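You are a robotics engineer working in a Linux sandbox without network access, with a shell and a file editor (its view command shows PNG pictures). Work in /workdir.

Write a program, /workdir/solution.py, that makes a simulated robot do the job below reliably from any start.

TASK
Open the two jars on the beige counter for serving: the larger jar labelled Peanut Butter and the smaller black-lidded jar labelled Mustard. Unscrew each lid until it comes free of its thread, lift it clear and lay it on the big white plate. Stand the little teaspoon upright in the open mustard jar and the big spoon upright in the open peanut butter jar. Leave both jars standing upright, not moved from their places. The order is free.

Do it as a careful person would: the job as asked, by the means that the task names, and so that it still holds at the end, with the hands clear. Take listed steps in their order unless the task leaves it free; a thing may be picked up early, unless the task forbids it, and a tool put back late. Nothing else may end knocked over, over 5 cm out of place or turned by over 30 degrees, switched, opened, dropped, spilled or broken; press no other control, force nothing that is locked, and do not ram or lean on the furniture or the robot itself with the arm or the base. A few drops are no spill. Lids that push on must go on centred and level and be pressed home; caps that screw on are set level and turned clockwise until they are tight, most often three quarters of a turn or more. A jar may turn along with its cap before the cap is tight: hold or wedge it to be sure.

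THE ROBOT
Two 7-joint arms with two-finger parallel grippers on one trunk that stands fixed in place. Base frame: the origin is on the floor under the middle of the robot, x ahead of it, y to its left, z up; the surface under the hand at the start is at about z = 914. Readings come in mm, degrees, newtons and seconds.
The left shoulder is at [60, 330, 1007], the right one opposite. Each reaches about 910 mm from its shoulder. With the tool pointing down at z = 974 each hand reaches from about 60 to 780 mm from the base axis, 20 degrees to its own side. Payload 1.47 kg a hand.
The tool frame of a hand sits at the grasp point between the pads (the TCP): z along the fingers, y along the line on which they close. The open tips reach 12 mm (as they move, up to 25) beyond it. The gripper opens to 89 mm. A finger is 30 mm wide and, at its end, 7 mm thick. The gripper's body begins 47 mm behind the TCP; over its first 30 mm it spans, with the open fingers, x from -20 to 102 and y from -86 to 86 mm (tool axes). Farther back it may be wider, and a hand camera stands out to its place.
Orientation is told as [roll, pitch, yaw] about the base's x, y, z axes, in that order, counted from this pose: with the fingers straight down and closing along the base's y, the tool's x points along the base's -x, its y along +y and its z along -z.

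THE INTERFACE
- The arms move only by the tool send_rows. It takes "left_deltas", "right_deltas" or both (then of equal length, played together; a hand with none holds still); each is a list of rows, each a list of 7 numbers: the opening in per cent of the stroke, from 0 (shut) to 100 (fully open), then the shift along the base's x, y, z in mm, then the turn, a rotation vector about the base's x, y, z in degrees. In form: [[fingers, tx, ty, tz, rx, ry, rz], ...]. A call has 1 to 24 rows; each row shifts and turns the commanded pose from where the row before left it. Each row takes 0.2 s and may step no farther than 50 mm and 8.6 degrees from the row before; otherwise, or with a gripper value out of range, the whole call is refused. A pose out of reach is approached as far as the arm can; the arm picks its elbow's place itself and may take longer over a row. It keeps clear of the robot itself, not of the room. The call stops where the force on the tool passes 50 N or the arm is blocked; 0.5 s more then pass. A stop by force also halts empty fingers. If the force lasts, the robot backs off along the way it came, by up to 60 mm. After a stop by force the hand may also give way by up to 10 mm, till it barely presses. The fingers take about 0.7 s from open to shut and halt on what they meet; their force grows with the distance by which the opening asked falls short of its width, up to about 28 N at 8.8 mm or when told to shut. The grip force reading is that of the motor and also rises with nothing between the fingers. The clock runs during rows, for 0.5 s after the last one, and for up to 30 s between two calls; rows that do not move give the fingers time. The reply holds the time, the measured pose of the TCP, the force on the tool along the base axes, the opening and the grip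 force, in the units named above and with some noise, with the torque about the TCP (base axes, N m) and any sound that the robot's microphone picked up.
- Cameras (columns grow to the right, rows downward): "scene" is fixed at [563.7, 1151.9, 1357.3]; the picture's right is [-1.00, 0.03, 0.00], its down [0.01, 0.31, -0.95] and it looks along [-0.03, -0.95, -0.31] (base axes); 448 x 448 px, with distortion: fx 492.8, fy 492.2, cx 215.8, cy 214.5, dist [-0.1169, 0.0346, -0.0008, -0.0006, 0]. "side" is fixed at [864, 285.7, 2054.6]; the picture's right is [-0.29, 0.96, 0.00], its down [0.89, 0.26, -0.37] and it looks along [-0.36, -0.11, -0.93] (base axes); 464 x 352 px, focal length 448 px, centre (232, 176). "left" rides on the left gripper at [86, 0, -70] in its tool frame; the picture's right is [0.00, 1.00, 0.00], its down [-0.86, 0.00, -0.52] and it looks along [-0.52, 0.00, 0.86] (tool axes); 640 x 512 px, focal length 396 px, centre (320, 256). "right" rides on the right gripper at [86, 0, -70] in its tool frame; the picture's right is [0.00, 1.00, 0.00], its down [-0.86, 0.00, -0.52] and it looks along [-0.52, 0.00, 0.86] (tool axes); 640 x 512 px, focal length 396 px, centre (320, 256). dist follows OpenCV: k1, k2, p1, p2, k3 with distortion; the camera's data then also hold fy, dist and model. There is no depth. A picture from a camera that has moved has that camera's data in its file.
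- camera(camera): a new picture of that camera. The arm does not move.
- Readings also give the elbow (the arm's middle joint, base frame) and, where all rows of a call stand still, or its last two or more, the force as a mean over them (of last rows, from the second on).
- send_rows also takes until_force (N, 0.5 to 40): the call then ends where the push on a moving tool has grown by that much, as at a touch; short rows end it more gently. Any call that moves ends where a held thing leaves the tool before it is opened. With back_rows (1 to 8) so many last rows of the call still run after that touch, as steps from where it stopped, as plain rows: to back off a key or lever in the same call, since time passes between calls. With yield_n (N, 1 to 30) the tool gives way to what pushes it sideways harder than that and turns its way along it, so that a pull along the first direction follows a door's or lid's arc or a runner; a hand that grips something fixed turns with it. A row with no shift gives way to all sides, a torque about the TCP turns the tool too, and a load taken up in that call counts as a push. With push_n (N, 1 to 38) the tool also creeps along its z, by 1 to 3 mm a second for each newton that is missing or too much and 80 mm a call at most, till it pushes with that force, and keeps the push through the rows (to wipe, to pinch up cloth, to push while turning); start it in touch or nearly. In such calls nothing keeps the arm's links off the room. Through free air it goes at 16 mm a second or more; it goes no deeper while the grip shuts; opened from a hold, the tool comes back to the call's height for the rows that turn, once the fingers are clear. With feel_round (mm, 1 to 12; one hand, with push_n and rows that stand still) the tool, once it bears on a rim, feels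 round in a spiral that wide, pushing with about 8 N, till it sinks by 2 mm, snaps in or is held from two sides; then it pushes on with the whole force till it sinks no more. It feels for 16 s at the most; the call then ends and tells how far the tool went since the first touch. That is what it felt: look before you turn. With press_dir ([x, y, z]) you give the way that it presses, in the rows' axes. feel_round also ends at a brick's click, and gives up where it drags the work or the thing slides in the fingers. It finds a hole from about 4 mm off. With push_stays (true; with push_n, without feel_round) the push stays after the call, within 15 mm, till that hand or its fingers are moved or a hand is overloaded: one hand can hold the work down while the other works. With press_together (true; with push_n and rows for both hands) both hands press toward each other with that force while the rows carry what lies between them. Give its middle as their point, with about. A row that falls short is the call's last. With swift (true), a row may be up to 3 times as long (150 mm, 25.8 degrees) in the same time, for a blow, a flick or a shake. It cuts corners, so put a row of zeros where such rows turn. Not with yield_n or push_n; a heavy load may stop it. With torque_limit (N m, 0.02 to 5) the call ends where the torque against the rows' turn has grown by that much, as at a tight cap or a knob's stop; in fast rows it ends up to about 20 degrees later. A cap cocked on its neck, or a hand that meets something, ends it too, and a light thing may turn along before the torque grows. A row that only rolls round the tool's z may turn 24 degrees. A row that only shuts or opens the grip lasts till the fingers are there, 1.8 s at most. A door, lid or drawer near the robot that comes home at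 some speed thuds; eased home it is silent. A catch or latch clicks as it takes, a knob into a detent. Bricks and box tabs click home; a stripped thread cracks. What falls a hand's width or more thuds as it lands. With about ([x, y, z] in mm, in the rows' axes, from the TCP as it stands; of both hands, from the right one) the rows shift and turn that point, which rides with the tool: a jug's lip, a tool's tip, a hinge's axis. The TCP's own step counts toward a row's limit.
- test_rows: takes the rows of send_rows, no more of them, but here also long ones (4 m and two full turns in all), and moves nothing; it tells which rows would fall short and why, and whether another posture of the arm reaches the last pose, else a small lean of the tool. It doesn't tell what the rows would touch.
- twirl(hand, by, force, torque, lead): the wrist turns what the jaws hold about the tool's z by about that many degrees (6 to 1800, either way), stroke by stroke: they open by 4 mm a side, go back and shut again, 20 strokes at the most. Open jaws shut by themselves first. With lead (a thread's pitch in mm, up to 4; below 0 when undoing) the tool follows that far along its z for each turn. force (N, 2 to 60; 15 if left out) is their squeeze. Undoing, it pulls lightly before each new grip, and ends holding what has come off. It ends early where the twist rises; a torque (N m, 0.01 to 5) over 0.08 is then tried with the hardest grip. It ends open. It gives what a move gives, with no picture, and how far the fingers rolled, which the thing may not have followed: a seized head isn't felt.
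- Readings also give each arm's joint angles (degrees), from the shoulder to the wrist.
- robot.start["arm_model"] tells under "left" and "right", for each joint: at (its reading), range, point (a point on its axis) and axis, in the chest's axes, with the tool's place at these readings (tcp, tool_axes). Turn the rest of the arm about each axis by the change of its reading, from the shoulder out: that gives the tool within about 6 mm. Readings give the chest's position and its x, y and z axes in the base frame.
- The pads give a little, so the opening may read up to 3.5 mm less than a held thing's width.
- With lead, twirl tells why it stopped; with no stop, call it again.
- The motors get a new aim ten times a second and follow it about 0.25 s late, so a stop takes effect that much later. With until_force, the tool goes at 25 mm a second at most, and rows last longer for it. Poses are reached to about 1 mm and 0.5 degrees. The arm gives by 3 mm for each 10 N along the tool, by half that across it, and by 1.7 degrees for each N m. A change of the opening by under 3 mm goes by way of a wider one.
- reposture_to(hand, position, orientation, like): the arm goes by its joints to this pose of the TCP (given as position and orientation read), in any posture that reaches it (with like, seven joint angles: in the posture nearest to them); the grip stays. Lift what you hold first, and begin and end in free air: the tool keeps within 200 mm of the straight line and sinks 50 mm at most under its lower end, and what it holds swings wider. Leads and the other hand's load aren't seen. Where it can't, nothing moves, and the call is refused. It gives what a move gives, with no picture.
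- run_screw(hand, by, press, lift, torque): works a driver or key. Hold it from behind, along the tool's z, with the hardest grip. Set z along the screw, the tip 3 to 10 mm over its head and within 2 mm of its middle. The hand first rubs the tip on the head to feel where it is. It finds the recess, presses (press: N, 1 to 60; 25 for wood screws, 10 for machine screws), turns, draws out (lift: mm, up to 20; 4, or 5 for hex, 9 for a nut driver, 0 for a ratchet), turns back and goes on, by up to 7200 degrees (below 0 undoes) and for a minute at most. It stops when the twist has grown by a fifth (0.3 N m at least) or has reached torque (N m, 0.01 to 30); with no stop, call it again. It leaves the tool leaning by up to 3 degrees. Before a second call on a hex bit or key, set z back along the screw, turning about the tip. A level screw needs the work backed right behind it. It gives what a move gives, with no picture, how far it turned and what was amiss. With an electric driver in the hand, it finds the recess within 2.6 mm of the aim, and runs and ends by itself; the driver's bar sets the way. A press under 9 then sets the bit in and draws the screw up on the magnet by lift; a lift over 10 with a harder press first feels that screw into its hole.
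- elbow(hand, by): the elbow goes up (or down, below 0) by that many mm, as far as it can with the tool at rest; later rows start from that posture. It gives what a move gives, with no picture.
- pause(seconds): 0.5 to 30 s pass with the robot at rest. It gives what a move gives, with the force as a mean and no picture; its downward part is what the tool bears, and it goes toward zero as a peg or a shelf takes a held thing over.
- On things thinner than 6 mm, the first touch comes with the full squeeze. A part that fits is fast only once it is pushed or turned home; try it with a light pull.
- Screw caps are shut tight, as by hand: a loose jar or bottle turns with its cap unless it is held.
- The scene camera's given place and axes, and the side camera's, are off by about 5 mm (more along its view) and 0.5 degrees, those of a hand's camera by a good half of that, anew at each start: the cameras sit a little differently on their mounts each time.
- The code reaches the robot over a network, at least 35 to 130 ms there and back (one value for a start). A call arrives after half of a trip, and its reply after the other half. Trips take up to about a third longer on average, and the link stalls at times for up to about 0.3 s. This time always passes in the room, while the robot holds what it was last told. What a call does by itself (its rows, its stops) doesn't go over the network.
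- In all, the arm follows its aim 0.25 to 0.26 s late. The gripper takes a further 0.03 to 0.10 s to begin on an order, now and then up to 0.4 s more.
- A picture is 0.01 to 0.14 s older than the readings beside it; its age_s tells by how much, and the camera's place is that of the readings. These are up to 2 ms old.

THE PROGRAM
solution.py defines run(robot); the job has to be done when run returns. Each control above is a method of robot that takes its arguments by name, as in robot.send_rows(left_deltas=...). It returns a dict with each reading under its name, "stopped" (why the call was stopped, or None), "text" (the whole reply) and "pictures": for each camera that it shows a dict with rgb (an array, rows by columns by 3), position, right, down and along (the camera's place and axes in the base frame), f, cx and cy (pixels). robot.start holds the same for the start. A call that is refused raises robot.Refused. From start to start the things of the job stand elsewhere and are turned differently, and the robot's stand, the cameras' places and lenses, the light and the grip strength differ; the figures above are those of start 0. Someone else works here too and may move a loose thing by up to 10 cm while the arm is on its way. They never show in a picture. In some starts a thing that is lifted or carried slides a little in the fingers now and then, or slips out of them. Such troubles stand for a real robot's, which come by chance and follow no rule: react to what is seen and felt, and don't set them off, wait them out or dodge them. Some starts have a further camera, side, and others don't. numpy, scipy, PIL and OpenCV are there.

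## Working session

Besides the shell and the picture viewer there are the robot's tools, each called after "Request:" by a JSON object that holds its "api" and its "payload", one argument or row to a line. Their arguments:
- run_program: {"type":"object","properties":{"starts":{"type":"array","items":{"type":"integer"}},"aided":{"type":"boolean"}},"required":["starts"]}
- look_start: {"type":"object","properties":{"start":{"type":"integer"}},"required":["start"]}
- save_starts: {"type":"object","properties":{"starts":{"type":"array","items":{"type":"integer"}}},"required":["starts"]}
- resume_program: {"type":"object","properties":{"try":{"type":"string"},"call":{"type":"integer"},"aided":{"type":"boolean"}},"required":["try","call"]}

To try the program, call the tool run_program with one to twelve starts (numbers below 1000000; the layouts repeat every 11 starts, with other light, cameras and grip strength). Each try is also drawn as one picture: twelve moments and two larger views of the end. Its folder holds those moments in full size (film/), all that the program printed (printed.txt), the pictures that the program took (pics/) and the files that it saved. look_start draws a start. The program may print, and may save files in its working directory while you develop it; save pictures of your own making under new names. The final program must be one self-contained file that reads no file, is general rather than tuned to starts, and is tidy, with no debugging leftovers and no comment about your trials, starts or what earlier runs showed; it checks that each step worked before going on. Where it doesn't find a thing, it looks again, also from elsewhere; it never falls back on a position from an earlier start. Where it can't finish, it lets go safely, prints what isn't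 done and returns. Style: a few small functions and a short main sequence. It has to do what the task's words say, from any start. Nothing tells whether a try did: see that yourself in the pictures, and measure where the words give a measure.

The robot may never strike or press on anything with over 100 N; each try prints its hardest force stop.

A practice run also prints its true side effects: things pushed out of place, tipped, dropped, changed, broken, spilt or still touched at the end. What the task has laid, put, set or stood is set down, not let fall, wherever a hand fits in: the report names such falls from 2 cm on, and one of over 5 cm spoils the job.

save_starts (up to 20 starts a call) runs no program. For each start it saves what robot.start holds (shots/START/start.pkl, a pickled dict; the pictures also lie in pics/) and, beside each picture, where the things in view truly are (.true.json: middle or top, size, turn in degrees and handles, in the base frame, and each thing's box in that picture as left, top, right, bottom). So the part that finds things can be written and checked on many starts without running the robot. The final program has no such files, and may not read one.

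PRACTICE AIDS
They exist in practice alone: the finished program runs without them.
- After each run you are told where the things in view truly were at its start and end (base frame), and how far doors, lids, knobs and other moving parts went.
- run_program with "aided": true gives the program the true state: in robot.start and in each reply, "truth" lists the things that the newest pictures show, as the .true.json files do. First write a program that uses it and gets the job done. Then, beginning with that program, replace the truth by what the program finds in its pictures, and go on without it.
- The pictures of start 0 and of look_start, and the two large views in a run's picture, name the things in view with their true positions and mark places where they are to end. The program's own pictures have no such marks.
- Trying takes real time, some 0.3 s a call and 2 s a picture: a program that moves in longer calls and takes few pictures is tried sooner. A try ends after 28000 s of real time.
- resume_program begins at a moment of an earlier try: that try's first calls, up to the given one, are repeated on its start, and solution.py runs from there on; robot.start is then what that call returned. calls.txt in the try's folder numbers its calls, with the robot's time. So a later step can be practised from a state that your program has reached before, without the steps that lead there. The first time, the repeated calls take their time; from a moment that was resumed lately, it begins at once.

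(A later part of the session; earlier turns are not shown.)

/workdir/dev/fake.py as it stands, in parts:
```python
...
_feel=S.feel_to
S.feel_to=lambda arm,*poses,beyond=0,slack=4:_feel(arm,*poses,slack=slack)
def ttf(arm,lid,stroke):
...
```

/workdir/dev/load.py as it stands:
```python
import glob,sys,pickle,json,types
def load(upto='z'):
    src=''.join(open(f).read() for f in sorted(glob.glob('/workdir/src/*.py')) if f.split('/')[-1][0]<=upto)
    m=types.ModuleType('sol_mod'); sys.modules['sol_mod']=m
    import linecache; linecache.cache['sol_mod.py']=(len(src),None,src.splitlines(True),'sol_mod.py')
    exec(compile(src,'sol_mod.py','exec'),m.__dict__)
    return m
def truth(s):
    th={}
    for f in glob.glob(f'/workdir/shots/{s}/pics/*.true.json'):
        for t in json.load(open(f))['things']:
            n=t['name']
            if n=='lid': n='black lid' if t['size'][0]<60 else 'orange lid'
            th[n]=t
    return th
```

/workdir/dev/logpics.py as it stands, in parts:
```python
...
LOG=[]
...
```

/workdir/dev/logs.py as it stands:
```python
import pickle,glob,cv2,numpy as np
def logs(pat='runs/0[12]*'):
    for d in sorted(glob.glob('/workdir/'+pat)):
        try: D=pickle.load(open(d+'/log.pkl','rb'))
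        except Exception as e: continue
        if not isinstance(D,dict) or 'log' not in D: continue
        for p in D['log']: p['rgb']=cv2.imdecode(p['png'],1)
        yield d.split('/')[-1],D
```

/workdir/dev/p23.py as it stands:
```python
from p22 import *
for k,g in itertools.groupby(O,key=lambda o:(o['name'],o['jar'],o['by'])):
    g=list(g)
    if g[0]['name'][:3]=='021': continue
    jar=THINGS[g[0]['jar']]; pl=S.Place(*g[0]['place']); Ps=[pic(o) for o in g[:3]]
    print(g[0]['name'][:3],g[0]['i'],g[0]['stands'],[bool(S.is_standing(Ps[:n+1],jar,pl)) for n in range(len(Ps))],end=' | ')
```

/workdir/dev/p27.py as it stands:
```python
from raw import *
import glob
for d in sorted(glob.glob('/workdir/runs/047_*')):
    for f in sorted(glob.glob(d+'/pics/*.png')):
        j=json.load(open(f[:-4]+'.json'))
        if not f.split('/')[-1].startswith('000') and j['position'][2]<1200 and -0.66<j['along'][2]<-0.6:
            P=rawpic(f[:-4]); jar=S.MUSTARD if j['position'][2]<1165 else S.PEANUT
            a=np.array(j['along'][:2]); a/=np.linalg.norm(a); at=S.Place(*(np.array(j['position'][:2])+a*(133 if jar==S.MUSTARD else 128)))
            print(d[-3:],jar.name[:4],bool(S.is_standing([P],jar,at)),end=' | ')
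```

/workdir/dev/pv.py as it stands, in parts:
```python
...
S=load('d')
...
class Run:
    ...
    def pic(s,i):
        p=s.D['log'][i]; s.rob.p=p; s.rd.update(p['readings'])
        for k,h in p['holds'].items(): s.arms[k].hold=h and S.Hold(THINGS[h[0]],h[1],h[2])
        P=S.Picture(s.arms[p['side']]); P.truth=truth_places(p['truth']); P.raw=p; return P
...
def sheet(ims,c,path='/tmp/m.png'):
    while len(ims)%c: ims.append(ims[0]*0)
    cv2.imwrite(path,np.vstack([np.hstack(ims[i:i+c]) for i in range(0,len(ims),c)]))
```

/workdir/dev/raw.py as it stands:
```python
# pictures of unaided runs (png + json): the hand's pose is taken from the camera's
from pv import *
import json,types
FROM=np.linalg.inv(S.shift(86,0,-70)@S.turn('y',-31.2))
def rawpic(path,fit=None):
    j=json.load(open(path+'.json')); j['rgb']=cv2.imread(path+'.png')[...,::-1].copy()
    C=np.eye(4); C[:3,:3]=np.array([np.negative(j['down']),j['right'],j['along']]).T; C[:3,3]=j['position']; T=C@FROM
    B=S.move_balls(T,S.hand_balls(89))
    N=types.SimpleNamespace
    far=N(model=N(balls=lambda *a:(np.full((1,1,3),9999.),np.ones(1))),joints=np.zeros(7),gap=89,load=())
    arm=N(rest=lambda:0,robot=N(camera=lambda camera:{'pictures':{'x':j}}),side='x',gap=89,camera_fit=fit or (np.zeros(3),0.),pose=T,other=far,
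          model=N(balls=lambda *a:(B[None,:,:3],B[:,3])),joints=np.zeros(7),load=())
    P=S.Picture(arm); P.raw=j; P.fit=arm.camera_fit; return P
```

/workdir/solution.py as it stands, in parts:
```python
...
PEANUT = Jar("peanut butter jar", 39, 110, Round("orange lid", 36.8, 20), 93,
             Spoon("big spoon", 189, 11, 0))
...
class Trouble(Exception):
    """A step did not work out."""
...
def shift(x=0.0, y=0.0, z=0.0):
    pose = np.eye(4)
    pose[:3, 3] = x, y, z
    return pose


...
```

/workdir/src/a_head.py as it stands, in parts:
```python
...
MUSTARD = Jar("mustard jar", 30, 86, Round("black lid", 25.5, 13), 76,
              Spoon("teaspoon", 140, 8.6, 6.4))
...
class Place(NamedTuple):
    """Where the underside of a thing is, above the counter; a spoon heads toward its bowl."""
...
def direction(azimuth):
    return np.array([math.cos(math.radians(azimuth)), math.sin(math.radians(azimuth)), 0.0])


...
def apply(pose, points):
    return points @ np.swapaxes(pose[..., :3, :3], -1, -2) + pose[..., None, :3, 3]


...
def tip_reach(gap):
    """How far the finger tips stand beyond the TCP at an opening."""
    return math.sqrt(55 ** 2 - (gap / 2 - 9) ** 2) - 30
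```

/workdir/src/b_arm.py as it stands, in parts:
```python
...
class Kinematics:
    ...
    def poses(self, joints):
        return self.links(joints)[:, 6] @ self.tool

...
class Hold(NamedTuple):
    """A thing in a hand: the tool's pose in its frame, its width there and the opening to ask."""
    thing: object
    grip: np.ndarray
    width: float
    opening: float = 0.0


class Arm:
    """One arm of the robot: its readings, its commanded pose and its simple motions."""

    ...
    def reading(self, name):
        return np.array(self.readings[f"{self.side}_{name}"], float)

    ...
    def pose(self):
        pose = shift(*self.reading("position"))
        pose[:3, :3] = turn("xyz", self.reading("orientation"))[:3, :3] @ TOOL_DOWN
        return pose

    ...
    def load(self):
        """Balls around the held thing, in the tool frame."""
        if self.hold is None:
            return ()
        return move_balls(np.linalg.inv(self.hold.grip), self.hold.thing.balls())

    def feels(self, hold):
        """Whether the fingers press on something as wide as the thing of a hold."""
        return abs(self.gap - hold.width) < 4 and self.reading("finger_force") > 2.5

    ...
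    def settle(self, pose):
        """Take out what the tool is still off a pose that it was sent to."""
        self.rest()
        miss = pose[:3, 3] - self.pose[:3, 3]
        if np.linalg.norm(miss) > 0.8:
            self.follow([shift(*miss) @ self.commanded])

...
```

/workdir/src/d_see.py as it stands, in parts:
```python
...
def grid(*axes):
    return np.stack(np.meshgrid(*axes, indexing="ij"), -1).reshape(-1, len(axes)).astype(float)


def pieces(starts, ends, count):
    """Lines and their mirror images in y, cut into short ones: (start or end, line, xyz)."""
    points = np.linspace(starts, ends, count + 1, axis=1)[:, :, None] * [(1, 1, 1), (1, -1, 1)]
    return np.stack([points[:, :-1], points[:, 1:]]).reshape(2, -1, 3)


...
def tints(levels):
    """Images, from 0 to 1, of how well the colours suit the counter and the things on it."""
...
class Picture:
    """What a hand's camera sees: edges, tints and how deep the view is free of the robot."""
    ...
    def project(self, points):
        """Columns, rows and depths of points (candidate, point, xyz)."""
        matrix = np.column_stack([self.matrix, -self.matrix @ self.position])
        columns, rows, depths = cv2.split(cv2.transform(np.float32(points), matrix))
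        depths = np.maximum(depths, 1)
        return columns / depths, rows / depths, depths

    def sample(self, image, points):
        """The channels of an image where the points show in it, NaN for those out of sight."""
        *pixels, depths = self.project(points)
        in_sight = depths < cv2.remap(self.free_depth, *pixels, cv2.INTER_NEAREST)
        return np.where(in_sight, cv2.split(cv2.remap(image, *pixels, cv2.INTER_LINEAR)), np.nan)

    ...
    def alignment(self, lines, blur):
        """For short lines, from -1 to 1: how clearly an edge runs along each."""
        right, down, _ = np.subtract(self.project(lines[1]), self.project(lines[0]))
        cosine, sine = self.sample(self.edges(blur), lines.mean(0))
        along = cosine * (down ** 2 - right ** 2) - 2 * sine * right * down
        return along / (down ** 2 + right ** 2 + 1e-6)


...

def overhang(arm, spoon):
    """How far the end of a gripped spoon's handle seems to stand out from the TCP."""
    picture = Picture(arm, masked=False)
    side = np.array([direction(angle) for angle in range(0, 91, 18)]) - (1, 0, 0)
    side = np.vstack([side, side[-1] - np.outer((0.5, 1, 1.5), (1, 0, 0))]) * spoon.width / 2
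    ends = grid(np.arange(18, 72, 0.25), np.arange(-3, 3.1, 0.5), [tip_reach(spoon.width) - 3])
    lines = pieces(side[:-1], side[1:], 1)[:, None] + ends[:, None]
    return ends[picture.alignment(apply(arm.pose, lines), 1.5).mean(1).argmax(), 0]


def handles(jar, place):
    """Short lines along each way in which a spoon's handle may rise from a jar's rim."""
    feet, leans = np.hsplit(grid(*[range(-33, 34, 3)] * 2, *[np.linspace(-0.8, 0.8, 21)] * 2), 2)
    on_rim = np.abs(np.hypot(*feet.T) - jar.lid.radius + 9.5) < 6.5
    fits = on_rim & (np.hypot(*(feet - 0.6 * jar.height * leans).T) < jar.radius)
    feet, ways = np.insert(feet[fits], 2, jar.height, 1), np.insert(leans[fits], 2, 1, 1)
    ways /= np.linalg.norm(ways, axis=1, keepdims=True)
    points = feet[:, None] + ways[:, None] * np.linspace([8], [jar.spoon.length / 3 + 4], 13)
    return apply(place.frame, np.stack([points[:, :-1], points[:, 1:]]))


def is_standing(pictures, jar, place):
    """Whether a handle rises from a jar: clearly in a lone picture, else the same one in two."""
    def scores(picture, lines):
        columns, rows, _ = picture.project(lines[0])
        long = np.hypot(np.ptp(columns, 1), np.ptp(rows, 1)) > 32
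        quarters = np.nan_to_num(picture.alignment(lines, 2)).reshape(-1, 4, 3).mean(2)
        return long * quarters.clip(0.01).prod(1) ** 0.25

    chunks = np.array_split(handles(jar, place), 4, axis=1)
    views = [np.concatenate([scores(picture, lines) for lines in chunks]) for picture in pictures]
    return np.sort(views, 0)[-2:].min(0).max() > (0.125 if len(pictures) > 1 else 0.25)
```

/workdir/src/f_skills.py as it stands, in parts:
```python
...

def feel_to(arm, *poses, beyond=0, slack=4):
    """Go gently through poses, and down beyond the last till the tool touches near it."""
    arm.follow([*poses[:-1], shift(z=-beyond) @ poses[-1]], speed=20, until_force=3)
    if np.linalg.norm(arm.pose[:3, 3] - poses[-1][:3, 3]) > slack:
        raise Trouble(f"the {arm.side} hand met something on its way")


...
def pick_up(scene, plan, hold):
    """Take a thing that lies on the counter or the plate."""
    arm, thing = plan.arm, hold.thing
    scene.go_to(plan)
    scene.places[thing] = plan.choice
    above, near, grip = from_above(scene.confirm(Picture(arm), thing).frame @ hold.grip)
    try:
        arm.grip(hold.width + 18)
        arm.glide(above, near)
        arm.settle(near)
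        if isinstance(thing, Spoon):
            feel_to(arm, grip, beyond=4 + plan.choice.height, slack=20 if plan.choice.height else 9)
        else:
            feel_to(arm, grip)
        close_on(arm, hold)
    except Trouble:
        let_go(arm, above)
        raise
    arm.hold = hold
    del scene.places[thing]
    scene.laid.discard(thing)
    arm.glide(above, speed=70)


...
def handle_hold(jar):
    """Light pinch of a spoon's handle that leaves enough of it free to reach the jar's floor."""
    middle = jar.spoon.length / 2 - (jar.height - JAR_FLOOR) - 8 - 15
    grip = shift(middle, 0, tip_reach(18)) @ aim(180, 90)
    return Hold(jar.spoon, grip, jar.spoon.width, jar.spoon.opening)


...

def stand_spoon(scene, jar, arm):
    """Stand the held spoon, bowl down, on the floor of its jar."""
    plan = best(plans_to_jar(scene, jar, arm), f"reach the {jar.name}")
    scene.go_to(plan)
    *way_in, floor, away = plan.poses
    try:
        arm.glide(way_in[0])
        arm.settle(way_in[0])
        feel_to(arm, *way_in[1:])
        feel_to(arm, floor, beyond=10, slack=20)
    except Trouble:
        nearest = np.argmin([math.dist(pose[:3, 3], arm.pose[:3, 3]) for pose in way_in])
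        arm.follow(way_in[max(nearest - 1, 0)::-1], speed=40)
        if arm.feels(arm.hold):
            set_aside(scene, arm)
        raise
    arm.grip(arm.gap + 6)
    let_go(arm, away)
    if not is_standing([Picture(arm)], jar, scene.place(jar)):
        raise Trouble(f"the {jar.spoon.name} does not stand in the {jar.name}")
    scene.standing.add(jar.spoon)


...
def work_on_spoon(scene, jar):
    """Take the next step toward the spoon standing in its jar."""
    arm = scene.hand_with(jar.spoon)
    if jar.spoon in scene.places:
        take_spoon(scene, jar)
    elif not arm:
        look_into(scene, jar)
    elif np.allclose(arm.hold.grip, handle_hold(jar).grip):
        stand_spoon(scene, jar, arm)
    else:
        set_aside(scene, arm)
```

View /tmp/m.png

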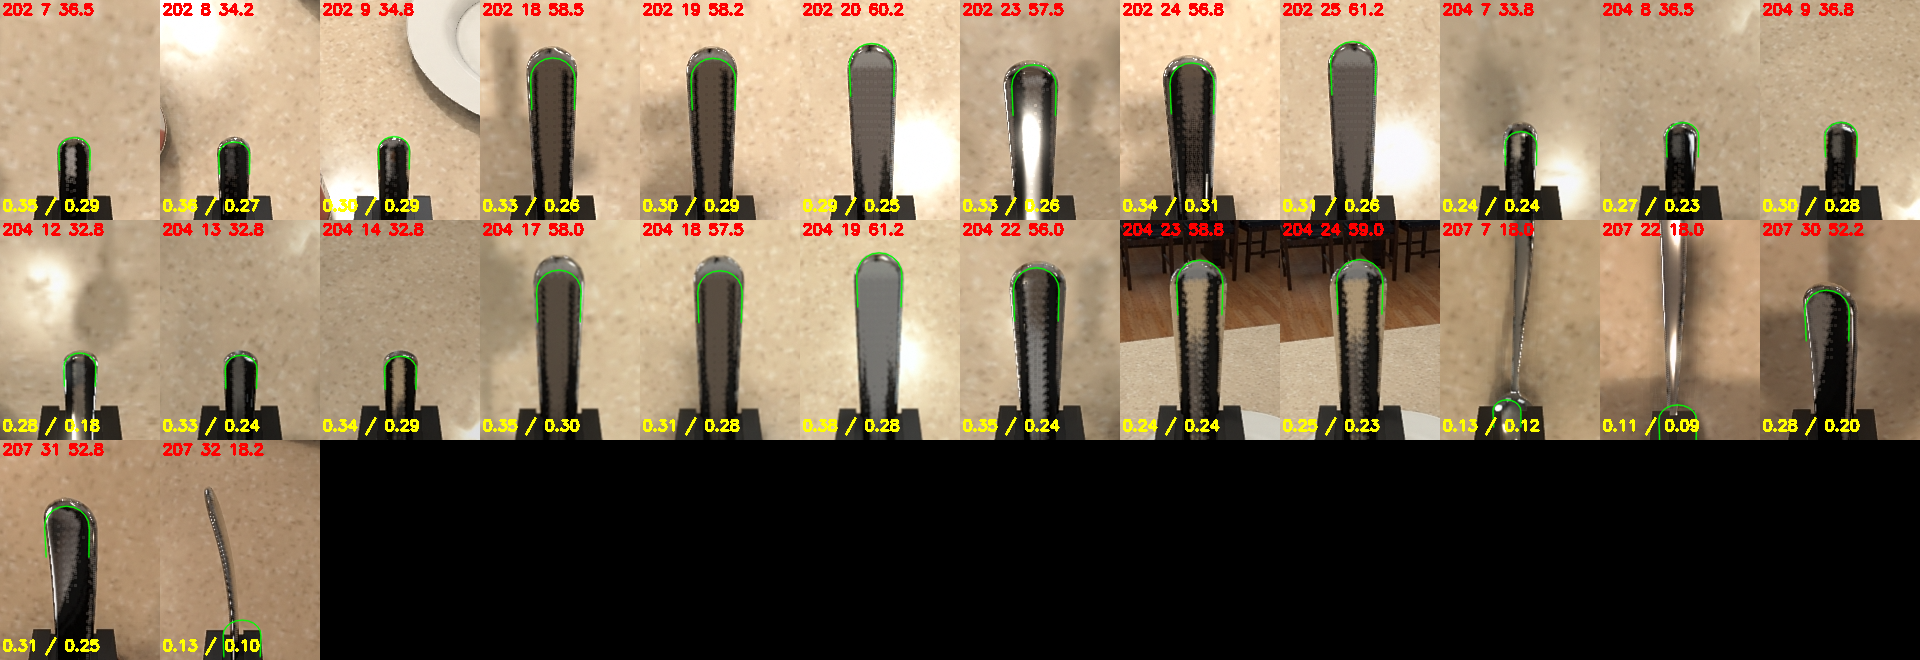

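```bash
cd /workdir/dev; export OMP_NUM_THREADS=1 OPENBLAS_NUM_THREADS=1; cat > p28.py <<'E'
from pv import *
import pickle
np.set_printoptions(precision=2,suppress=True,linewidth=220)
def variants(P,arm,spoon):
    out={}
    arc=np.array([S.direction(a) for a in range(0,91,15)])
    ends=S.grid(np.arange(18,72,.25),np.arange(-3,3.1,.5),[S.tip_reach(spoon.width)-3])
    def lines(sw):
        side=arc*(spoon.width/2+sw)-(spoon.width/2,0,0)
        return S.apply(arm.pose,S.pieces(side[:-1],side[1:],1)[:,None]+ends[:,None])
    mag=cv2.GaussianBlur(np.linalg.norm(P.fields[0],axis=2),(0,0),1.5)
    al=P.alignment(lines(0),1.5).mean(1)
    busy=lambda sw:P.sample(mag,lines(sw).mean(0))[0].mean(1)
    tint=lambda sw:P.sample(P.tints[spoon],lines(sw).mean(0))[0].mean(1)
    out['al']=al
    out['al-busy']=al-(busy(1.5)+busy(2.7))/2
    out['al+tint']=al+(tint(-1)-tint(1.2))/2
    out['al+tint1']=al+(tint(-1)-tint(1.2))
    out['all']=al-(busy(1.5)+busy(2.7))/2+(tint(-1)-tint(1.2))/2
    out['al-out']=al-np.maximum(0,P.alignment(lines(2),2.5).mean(1))*1.5
    return {k:ends[np.nanargmax(v),0] for k,v in out.items()}
for name,D in logs(sys.argv[1]):
    R=Run(D); [R.pic(i) for i in range(4)]
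    for i,p in enumerate(D['log']):
        if 'tag' not in p and p['by'][0]!='overhang': continue
        P=R.pic(i); P.free_depth[:]=np.inf; arm=R.arms[p['side']]; th=arm.hold.thing
        t=[t for t in p['truth'] if t['name']==('teaspoon' if th==S.MUSTARD.spoon else 'spoon')][0]
        c,h=S.apply(np.linalg.inv(arm.pose),np.array([t['centre'],t['handles'][0]]))
        print(name[-3:],i,p.get('tag'),th.name[:3],'z %.1f'%c[2],' '.join(f'{k}:{v:.1f}' for k,v in variants(P,arm,th).items()))
E
python p28.py 'runs/049*'
cat > p29.py <<'E'
from raw import *
d='/workdir/runs/047_start208/pics/'
f=rawpic(d+'016_right').fit; Q=rawpic(d+'409_right',f); jar=S.MUSTARD
for at in (S.Place(378,-146),S.Place(376,-147),S.Place(380,-144)):
    L=S.handles(jar,at); a=np.nan_to_num(np.vstack([Q.alignment(l,2) for l in np.array_split(L,4,axis=1)])).reshape(-1,4,3).mean(2); s=a.clip(.01).prod(1)**.25
    cr=[Q.project(l[0]) for l in np.array_split(L,4,axis=1)]; ln=np.concatenate([np.hypot(np.ptp(c,1),np.ptp(r,1)) for c,r,_ in cr])
    print([(m,round(float((s*(ln>m)).max()),2)) for m in (0,20,32,40,50,60,70)])
import glob
for d in sorted(glob.glob('/workdir/runs/04[07]_*')):
    for f in sorted(glob.glob(d+'/pics/*.png')):
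        j=json.load(open(f[:-4]+'.json'))
        if not f.split('/')[-1].startswith('000') and j['position'][2]<1200 and -0.66<j['along'][2]<-0.6:
            Q=rawpic(f[:-4]); jar=S.MUSTARD if j['position'][2]<1165 else S.PEANUT
            a=np.array(j['along'][:2]); a/=np.linalg.norm(a); at=S.Place(*(np.array(j['position'][:2])+a*(133 if jar==S.MUSTARD else 128)))
            L=S.handles(jar,at); a=np.nan_to_num(np.vstack([Q.alignment(l,2) for l in np.array_split(L,4,axis=1)])).reshape(-1,4,3).mean(2); s=a.clip(.01).prod(1)**.25
            cr=[Q.project(l[0]) for l in np.array_split(L,4,axis=1)]; ln=np.concatenate([np.hypot(np.ptp(c,1),np.ptp(r,1)) for c,r,_ in cr])
            print(d[-3:],jar.name[:4],[round(float((s*(ln>m)).max()),2) for m in (0,32,50,60)],end=' | ')
E
python p29.py
```

```text
202 7 above 90 tea z 18.2 al:36.5 al-busy:36.5 al+tint:36.5 al+tint1:36.5 all:36.5 al-out:36.5
202 8 stage0 90 tea z 18.4 al:34.2 al-busy:35.8 al+tint:35.5 al+tint1:35.5 all:35.5 al-out:35.8
202 9 stage3 90 tea z 18.5 al:34.8 al-busy:34.5 al+tint:34.5 al+tint1:34.5 all:34.5 al-out:34.8
202 18 above 90 big z 15.8 al:58.8 al-busy:61.2 al+tint:61.2 al+tint1:61.2 all:61.2 al-out:61.2
202 19 stage0 90 big z 16.7 al:58.2 al-busy:61.0 al+tint:61.0 al+tint1:61.0 all:61.0 al-out:61.0
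202 20 stage3 90 big z 13.5 al:60.2 al-busy:60.2 al+tint:60.2 al+tint1:60.0 all:60.2 al-out:60.2
202 23 above 102 big z 26.7 al:57.2 al-busy:58.5 al+tint:58.5 al+tint1:58.5 all:58.5 al-out:58.5
202 24 stage0 102 big z 23.5 al:58.8 al-busy:58.8 al+tint:58.8 al+tint1:58.8 all:58.8 al-out:58.8
202 25 stage3 102 big z 14.7 al:61.2 al-busy:61.2 al+tint:61.2 al+tint1:61.2 all:61.2 al-out:61.2
204 7 above 90 tea z 18.0 al:33.5 al-busy:36.2 al+tint:36.2 al+tint1:36.5 all:36.2 al-out:36.2
204 8 stage0 90 tea z 18.6 al:36.2 al-busy:36.5 al+tint:36.8 al+tint1:36.8 all:36.8 al-out:36.5
204 9 stage3 90 tea z 17.9 al:36.8 al-busy:36.8 al+tint:36.8 al+tint1:36.8 all:36.8 al-out:36.8
204 12 above 102 tea z 28.6 al:32.8 al-busy:33.0 al+tint:33.5 al+tint1:33.5 all:33.5 al-out:33.0
204 13 stage0 102 tea z 28.8 al:32.8 al-busy:33.8 al+tint:34.0 al+tint1:34.0 all:34.0 al-out:34.0
204 14 stage3 102 tea z 28.4 al:34.2 al-busy:34.2 al+tint:34.5 al+tint1:34.5 all:34.5 al-out:34.5
204 17 above 90 big z 16.6 al:57.8 al-busy:61.8 al+tint:61.5 al+tint1:61.5 all:61.5 al-out:61.8
204 18 stage0 90 big z 16.3 al:57.5 al-busy:61.2 al+tint:61.2 al+tint1:61.2 all:61.2 al-out:61.2
204 19 stage3 90 big z 14.3 al:61.2 al-busy:61.2 al+tint:61.2 al+tint1:61.0 all:61.2 al-out:61.2
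204 22 above 102 big z 26.4 al:56.0 al-busy:56.0 al+tint:57.8 al+tint1:57.8 all:57.8 al-out:57.8
204 23 stage0 102 big z 25.9 al:58.8 al-busy:58.8 al+tint:37.8 al+tint1:37.8 all:29.8 al-out:59.0
204 24 stage3 102 big z 25.9 al:59.0 al-busy:59.0 al+tint:37.8 al+tint1:37.2 all:29.8 al-out:59.0
207 7 above 90 tea z 107.8 al:23.8 al-busy:66.5 al+tint:23.8 al+tint1:71.8 all:71.8 al-out:24.0
207 22 above 90 big z 105.7 al:27.8 al-busy:22.0 al+tint:18.0 al+tint1:18.2 all:18.0 al-out:27.8
207 30 above 102 big z 27.2 al:52.2 al-busy:53.5 al+tint:53.5 al+tint1:54.0 all:53.5 al-out:53.8
207 31 stage0 102 big z 24.4 al:52.8 al-busy:54.8 al+tint:54.8 al+tint1:54.8 all:54.8 al-out:54.8
207 32 stage3 102 big z 10.7 al:71.2 al-busy:59.2 al+tint:18.0 al+tint1:18.0 all:18.2 al-out:71.8
[(0, 0.3), (20, 0.25), (32, 0.2), (40, 0.12), (50, 0.07), (60, 0.04), (70, 0.04)]
[(0, 0.29), (20, 0.27), (32, 0.25), (40, 0.18), (50, 0.06), (60, 0.06), (70, 0.03)]
[(0, 0.31), (20, 0.27), (32, 0.23), (40, 0.14), (50, 0.07), (60, 0.04), (70, 0.03)]
100 must [0.29, 0.27, 0.27, 0.27] | 100 must [0.02, 0.02, 0.02, 0.02] | 100 must [0.02, 0.02, 0.02, 0.02] | 100 pean [0.39, 0.39, 0.39, 0.39] | 101 must [0.43, 0.34, 0.34, 0.34] | 101 pean [0.31, 0.31, 0.31, 0.31] | 102 must [0.44, 0.44, 0.44, 0.43] | 102 pean [0.42, 0.42, 0.42, 0.42] | 103 must [0.47, 0.47, 0.47, 0.47] | 103 pean [0.43, 0.43, 0.43, 0.43] | 104 must [0.38, 0.33, 0.33, 0.33] | 104 pean [0.41, 0.41, 0.41, 0.41] | 105 must [0.47, 0.47, 0.47, 0.47] | 105 pean [0.41, 0.41, 0.41, 0.41] | 106 must [0.4, 0.34, 0.34, 0.34] | 106 pean [0.35, 0.35, 0.35, 0.35] | 107 must [0.33, 0.33, 0.33, 0.32] | 107 pean [0.33, 0.33, 0.33, 0.33] | 108 must [0.37, 0.31, 0.3, 0.29] | 108 must [0.29, 0.29, 0.29, 0.29] | 108 pean [0.31, 0.31, 0.31, 0.31] | 109 must [0.44, 0.35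, 0.34, 0.34] | 109 pean [0.32, 0.32, 0.32, 0.32] | 110 must [0.33, 0.33, 0.33, 0.33] | 110 pean [0.39, 0.39, 0.39, 0.39] | 200 must [0.4, 0.27, 0.27, 0.27] | 200 pean [0.31, 0.31, 0.31, 0.31] | 201 must [0.35, 0.32, 0.32, 0.32] | 201 pean [0.42, 0.42, 0.42, 0.42] | 202 must [0.39, 0.39, 0.39, 0.39] | 202 pean [0.43, 0.43, 0.43, 0.43] | 203 must [0.47, 0.44, 0.44, 0.43] | 203 pean [0.36, 0.36, 0.36, 0.36] | 204 must [0.33, 0.33, 0.33, 0.32] | 204 pean [0.47, 0.47, 0.47, 0.47] | 205 must [0.47, 0.47, 0.45, 0.41] | 205 pean [0.39, 0.39, 0.39, 0.39] | 206 must [0.4, 0.4, 0.38, 0.38] | 206 pean [0.34, 0.34, 0.34, 0.34] | 207 must [0.38, 0.38, 0.38, 0.36] | 207 pean [0.43, 0.43, 0.43, 0.43] | 208 must [0.27, 0.25, 0.06, 0.06] | 209 must [0.4, 0.4, 0.39, 0.37] | 209 pean [0.34, 0.34, 0.34, 0.34] | 210 must [0.37, 0.37, 0.37, 0.37] | 210 pean [0.43, 0.43, 0.43, 0.43] | 
```

```bash
cd /workdir; python - <<'E'
p='src/d_see.py'; s=open(p).read()
a=s.index("def overhang("); b=s.index("def handles(")
s=s[:a]+'''def overhang(arm, hold):
    """How far the round end of a gripped handle seems to stand out from the TCP."""
    def score(swell, blur):
        arc = np.array([direction(angle) for angle in range(0, 91, 15)])
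        arc = arc * (hold.width / 2 + swell) - (hold.width / 2, 0, 0)
        lines = pieces(arc[:-1], arc[1:], 1)[:, None] + ends[:, None]
        return picture.alignment(apply(arm.pose, lines), blur).mean(1)

    picture = Picture(arm, masked=False)
    ends = grid(hold.overhang + np.arange(-16, 7, 0.25), np.arange(-3, 3.1, 0.5),
                [tip_reach(hold.width) - 3])
    return ends[np.argmax(score(0, 1.5) - 1.5 * score(2, 2.5).clip(0)), 0]


'''+s[b:]
s=s.replace("np.ptp(rows, 1)) > 32","np.ptp(rows, 1)) > 50").replace("(0.125 if len(pictures) > 1 else 0.25)","(0.125 if len(pictures) > 1 else 0.22)")
open(p,'w').write(s)

p='src/b_arm.py'; s=open(p).read()
s=s.replace('''    """A thing in a hand: the tool's pose in its frame, its width there and the opening to ask."""
''','''    """A thing in a hand: the tool's pose in its frame, its width there and the opening to ask.

    Of a spoon that is held by its handle, overhang is how far the end of that stands out.
    """
''')
s=s.replace('''    opening: float = 0.0


class Arm''','''    opening: float = 0.0
    overhang: float = 0.0


class Arm''')
open(p,'w').write(s)

p='src/f_skills.py'; s=open(p).read()
s=s.replace('''def feel_to(arm, *poses, beyond=0, slack=4):''','''def feel_to(arm, *poses, beyond=0, slack=4, speed=20):''')
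s=s.replace("shift(z=-beyond) @ poses[-1]], speed=20, until_force=3)","shift(z=-beyond) @ poses[-1]], speed=speed, until_force=3)")
s=s.replace('''        raise
    arm.hold = hold
    del scene''','''        raise
    arm.hold = hold._replace(overhang=overhang(arm, hold)) if hold.overhang else hold
    del scene''')
s=s.replace("return Hold(jar.spoon, grip, jar.spoon.width, jar.spoon.opening)","return Hold(jar.spoon, grip, jar.spoon.width, jar.spoon.opening, jar.spoon.length / 2 + middle)")
s=s.replace('''def stand_spoon(scene, jar, arm):''','''def check_seat(arm):
    """See that a spoon has not slid or tipped in the fingers since it was taken."""
    if overhang(arm, arm.hold) < arm.hold.overhang - 3 or not arm.feels(arm.hold):
        raise Trouble(f"the {arm.hold.thing.name} has slid in the fingers")


def stand_spoon(scene, jar, arm):''')
s=s.replace('''        arm.settle(way_in[0])
        feel_to(arm, *way_in[1:])
        feel_to(arm, floor, beyond=10, slack=20)
''','''        arm.settle(way_in[0])
        check_seat(arm)
        feel_to(arm, *way_in[1:])
        check_seat(arm)
        feel_to(arm, floor, beyond=10, slack=20, speed=7)
''')
s=s.replace("    elif np.allclose(arm.hold.grip, handle_hold(jar).grip):","    elif arm.hold.overhang:")
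open(p,'w').write(s)

p='dev/fake.py'; s=open(p).read()
s=s.replace("S.feel_to=lambda arm,*poses,beyond=0,slack=4:_feel(arm,*poses,slack=slack)","S.feel_to=lambda arm,*poses,beyond=0,slack=4,speed=20:_feel(arm,*poses,slack=slack)\nS.overhang=lambda arm,hold:hold.overhang")
open(p,'w').write(s)
E
cat > dev/spoonwatch.py <<'E'
# ---- practice only: prints how a spoon truly sits in the hand and in the jar
def _spoon_state(arm, truth, spoon):
    for t in truth:
        if t['name'] == ('teaspoon' if spoon == MUSTARD.spoon else 'spoon') and 'handles' in t:
            c, h = apply(np.linalg.inv(arm.pose), np.array([t['centre'], t['handles'][0]]))
            return f"centre {c.round(1)} droop {math.degrees(math.atan2(c[2] - h[2], h[0] - c[0])):.0f} tilt {t['tilt']} z {t['centre'][2]} gap {arm.gap} force {arm.reading('finger_force')}"
_oh = overhang
def overhang(arm, hold):
    o = _oh(arm, hold); print('   END', len(LOG) - 1, hold.thing.name, 'ref', hold.overhang, 'now', o, _spoon_state(arm, LOG[-1]['truth'], hold.thing)); return o
_ft = feel_to
def feel_to(arm, *poses, **k):
    _ft(arm, *poses, **k)
    if k.get('speed') == 7: print('   FLOOR dz %.1f' % (arm.pose[2, 3] - poses[-1][2, 3]), 'stopped', bool(arm.readings['stopped']), arm.reading('wrist_force'), _spoon_state(arm, arm.readings.get('truth', []), arm.hold.thing))
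_isst = is_standing
def is_standing(pictures, jar, place):
    r = _isst(pictures, jar, place); print('   STANDS', len(LOG) - 1, jar.name, r, [(t['centre'], t['tilt']) for t in LOG[-1]['truth'] if t['name'] == ('teaspoon' if jar == MUSTARD else 'spoon')]); return r
E
cd dev; export OMP_NUM_THREADS=1 OPENBLAS_NUM_THREADS=1; (python p23.py > /tmp/a.txt 2>&1 & python p27.py > /tmp/b.txt 2>&1; wait); cat /tmp/a.txt; echo; cat /tmp/b.txt; echo
cat > p26.py <<'E'
from pv import *
ims=[]
for name,D in logs(sys.argv[1]):
    R=Run(D); [R.pic(i) for i in range(4)]
    for i,p in enumerate(D['log']):
        if 'tag' not in p and p['by'][0]!='overhang': continue
        P=R.pic(i); arm=R.arms[p['side']]
        th=arm.hold.thing if arm.hold else S.MUSTARD.spoon if arm.gap<9.8 else S.PEANUT.spoon
        al=S.Picture.alignment; box=[]
        def spy(s,l,b): r=al(s,l,b); box.append((l,r)); return r
        S.Picture.alignment=spy; o=S.overhang(arm,S.Hold(th,None,th.width,0,35 if th==S.MUSTARD.spoon else 60)); S.Picture.alignment=al
        l,r=box[-2]; m=r.mean(1)-1.5*box[-1][1].mean(1).clip(0); k=m.argmax()
        im=p['rgb'][...,::-1].copy(); c,rw,_=P.project(l[:,k])
        for j in range(c.shape[1]): cv2.line(im,(int(c[0,j]*16),int(rw[0,j]*16)),(int(c[1,j]*16),int(rw[1,j]*16)),(0,255,0),1,cv2.LINE_AA,4)
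        im=im[110:330,240:400].copy(); cv2.putText(im,f'{name[-3:]} {i} {o:.1f}',(2,14),0,.5,(0,0,255),2); cv2.putText(im,f'{m[k]:.2f}',(2,210),0,.5,(0,255,255),2); ims.append(im)
        print(name[-3:],i,o,end=' | ')
sheet(ims,12)
E
python p26.py 'runs/049*'; cd ..; python dev/fake.py 2 | cut -c1-200; dev/build.sh g; awk 'length>100' solution.py; dev/build.sh g dev/logpics.py dev/trace.py dev/jarwatch.py dev/spoonwatch.py
```

```text
024 16 True [True] | 024 19 True [True] | 024 16 True [True] | 024 22 True [True] | 024 27 True [True] | 024 30 False [True] | 024 16 True [True] | 024 19 True [True] | 024 16 True [True] | 024 19 True [True] | 024 16 True [True] | 024 19 True [True] | 024 24 True [True] | 024 54 True [True] | 024 16 True [True] | 024 19 True [True] | 024 24 True [True] | 024 30 True [True] | 024 24 True [True] | 024 35 True [True] | 024 32 True [True] | 024 35 True [True] | 038 16 True [True] | 038 19 True [True] | 038 16 True [True] | 038 62 True [True] | 038 67 True [False] | 038 73 True [True] | 038 16 True [True] | 038 19 True [True] | 039 16 True [True] | 039 27 True [True] | 039 16 True [True] | 039 27 True [True] | 039 24 True [True] | 039 30 True [True] | 041 54 False [False, False, False] | 041 82 True [True] | 041 82 True [True] | 041 16 True [True] | 041 19 True [True] | 042 10 True [True] | 042 25 True [True, True] | 042 55 True [False] | 042 70 True [True, False, True] | 042 158 True [True, True, True] | 042 161 True [True, False, True] | 
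200 must True | 200 pean True | 201 must True | 201 pean True | 202 must True | 202 pean True | 203 must True | 203 pean True | 204 must True | 204 pean True | 205 must True | 205 pean True | 206 must True | 206 pean True | 207 must True | 207 pean True | 208 must False | 209 must True | 209 pean True | 210 must True | 210 pean True | 
202 7 36.5 | 202 8 35.75 | 202 9 34.75 | 202 18 61.25 | 202 19 61.0 | 202 20 60.25 | 202 23 58.5 | 202 24 58.75 | 202 25 61.25 | 204 7 36.25 | 204 8 36.5 | 204 9 36.75 | 204 12 33.0 | 204 13 34.0 | 204 14 34.5 | 204 17 61.75 | 204 18 61.25 | 204 19 61.25 | 204 22 57.75 | 204 23 59.0 | 204 24 59.0 | 207 7 24.0 | 207 22 64.25 | 207 30 53.75 | 207 31 54.75 | 207 32 49.5 | seed 2 lids [True, True] spoons 2 time 246 calls 145 cpu 29 armroom 15 limit 18  high 154 aside 0 shift 0 {}
```

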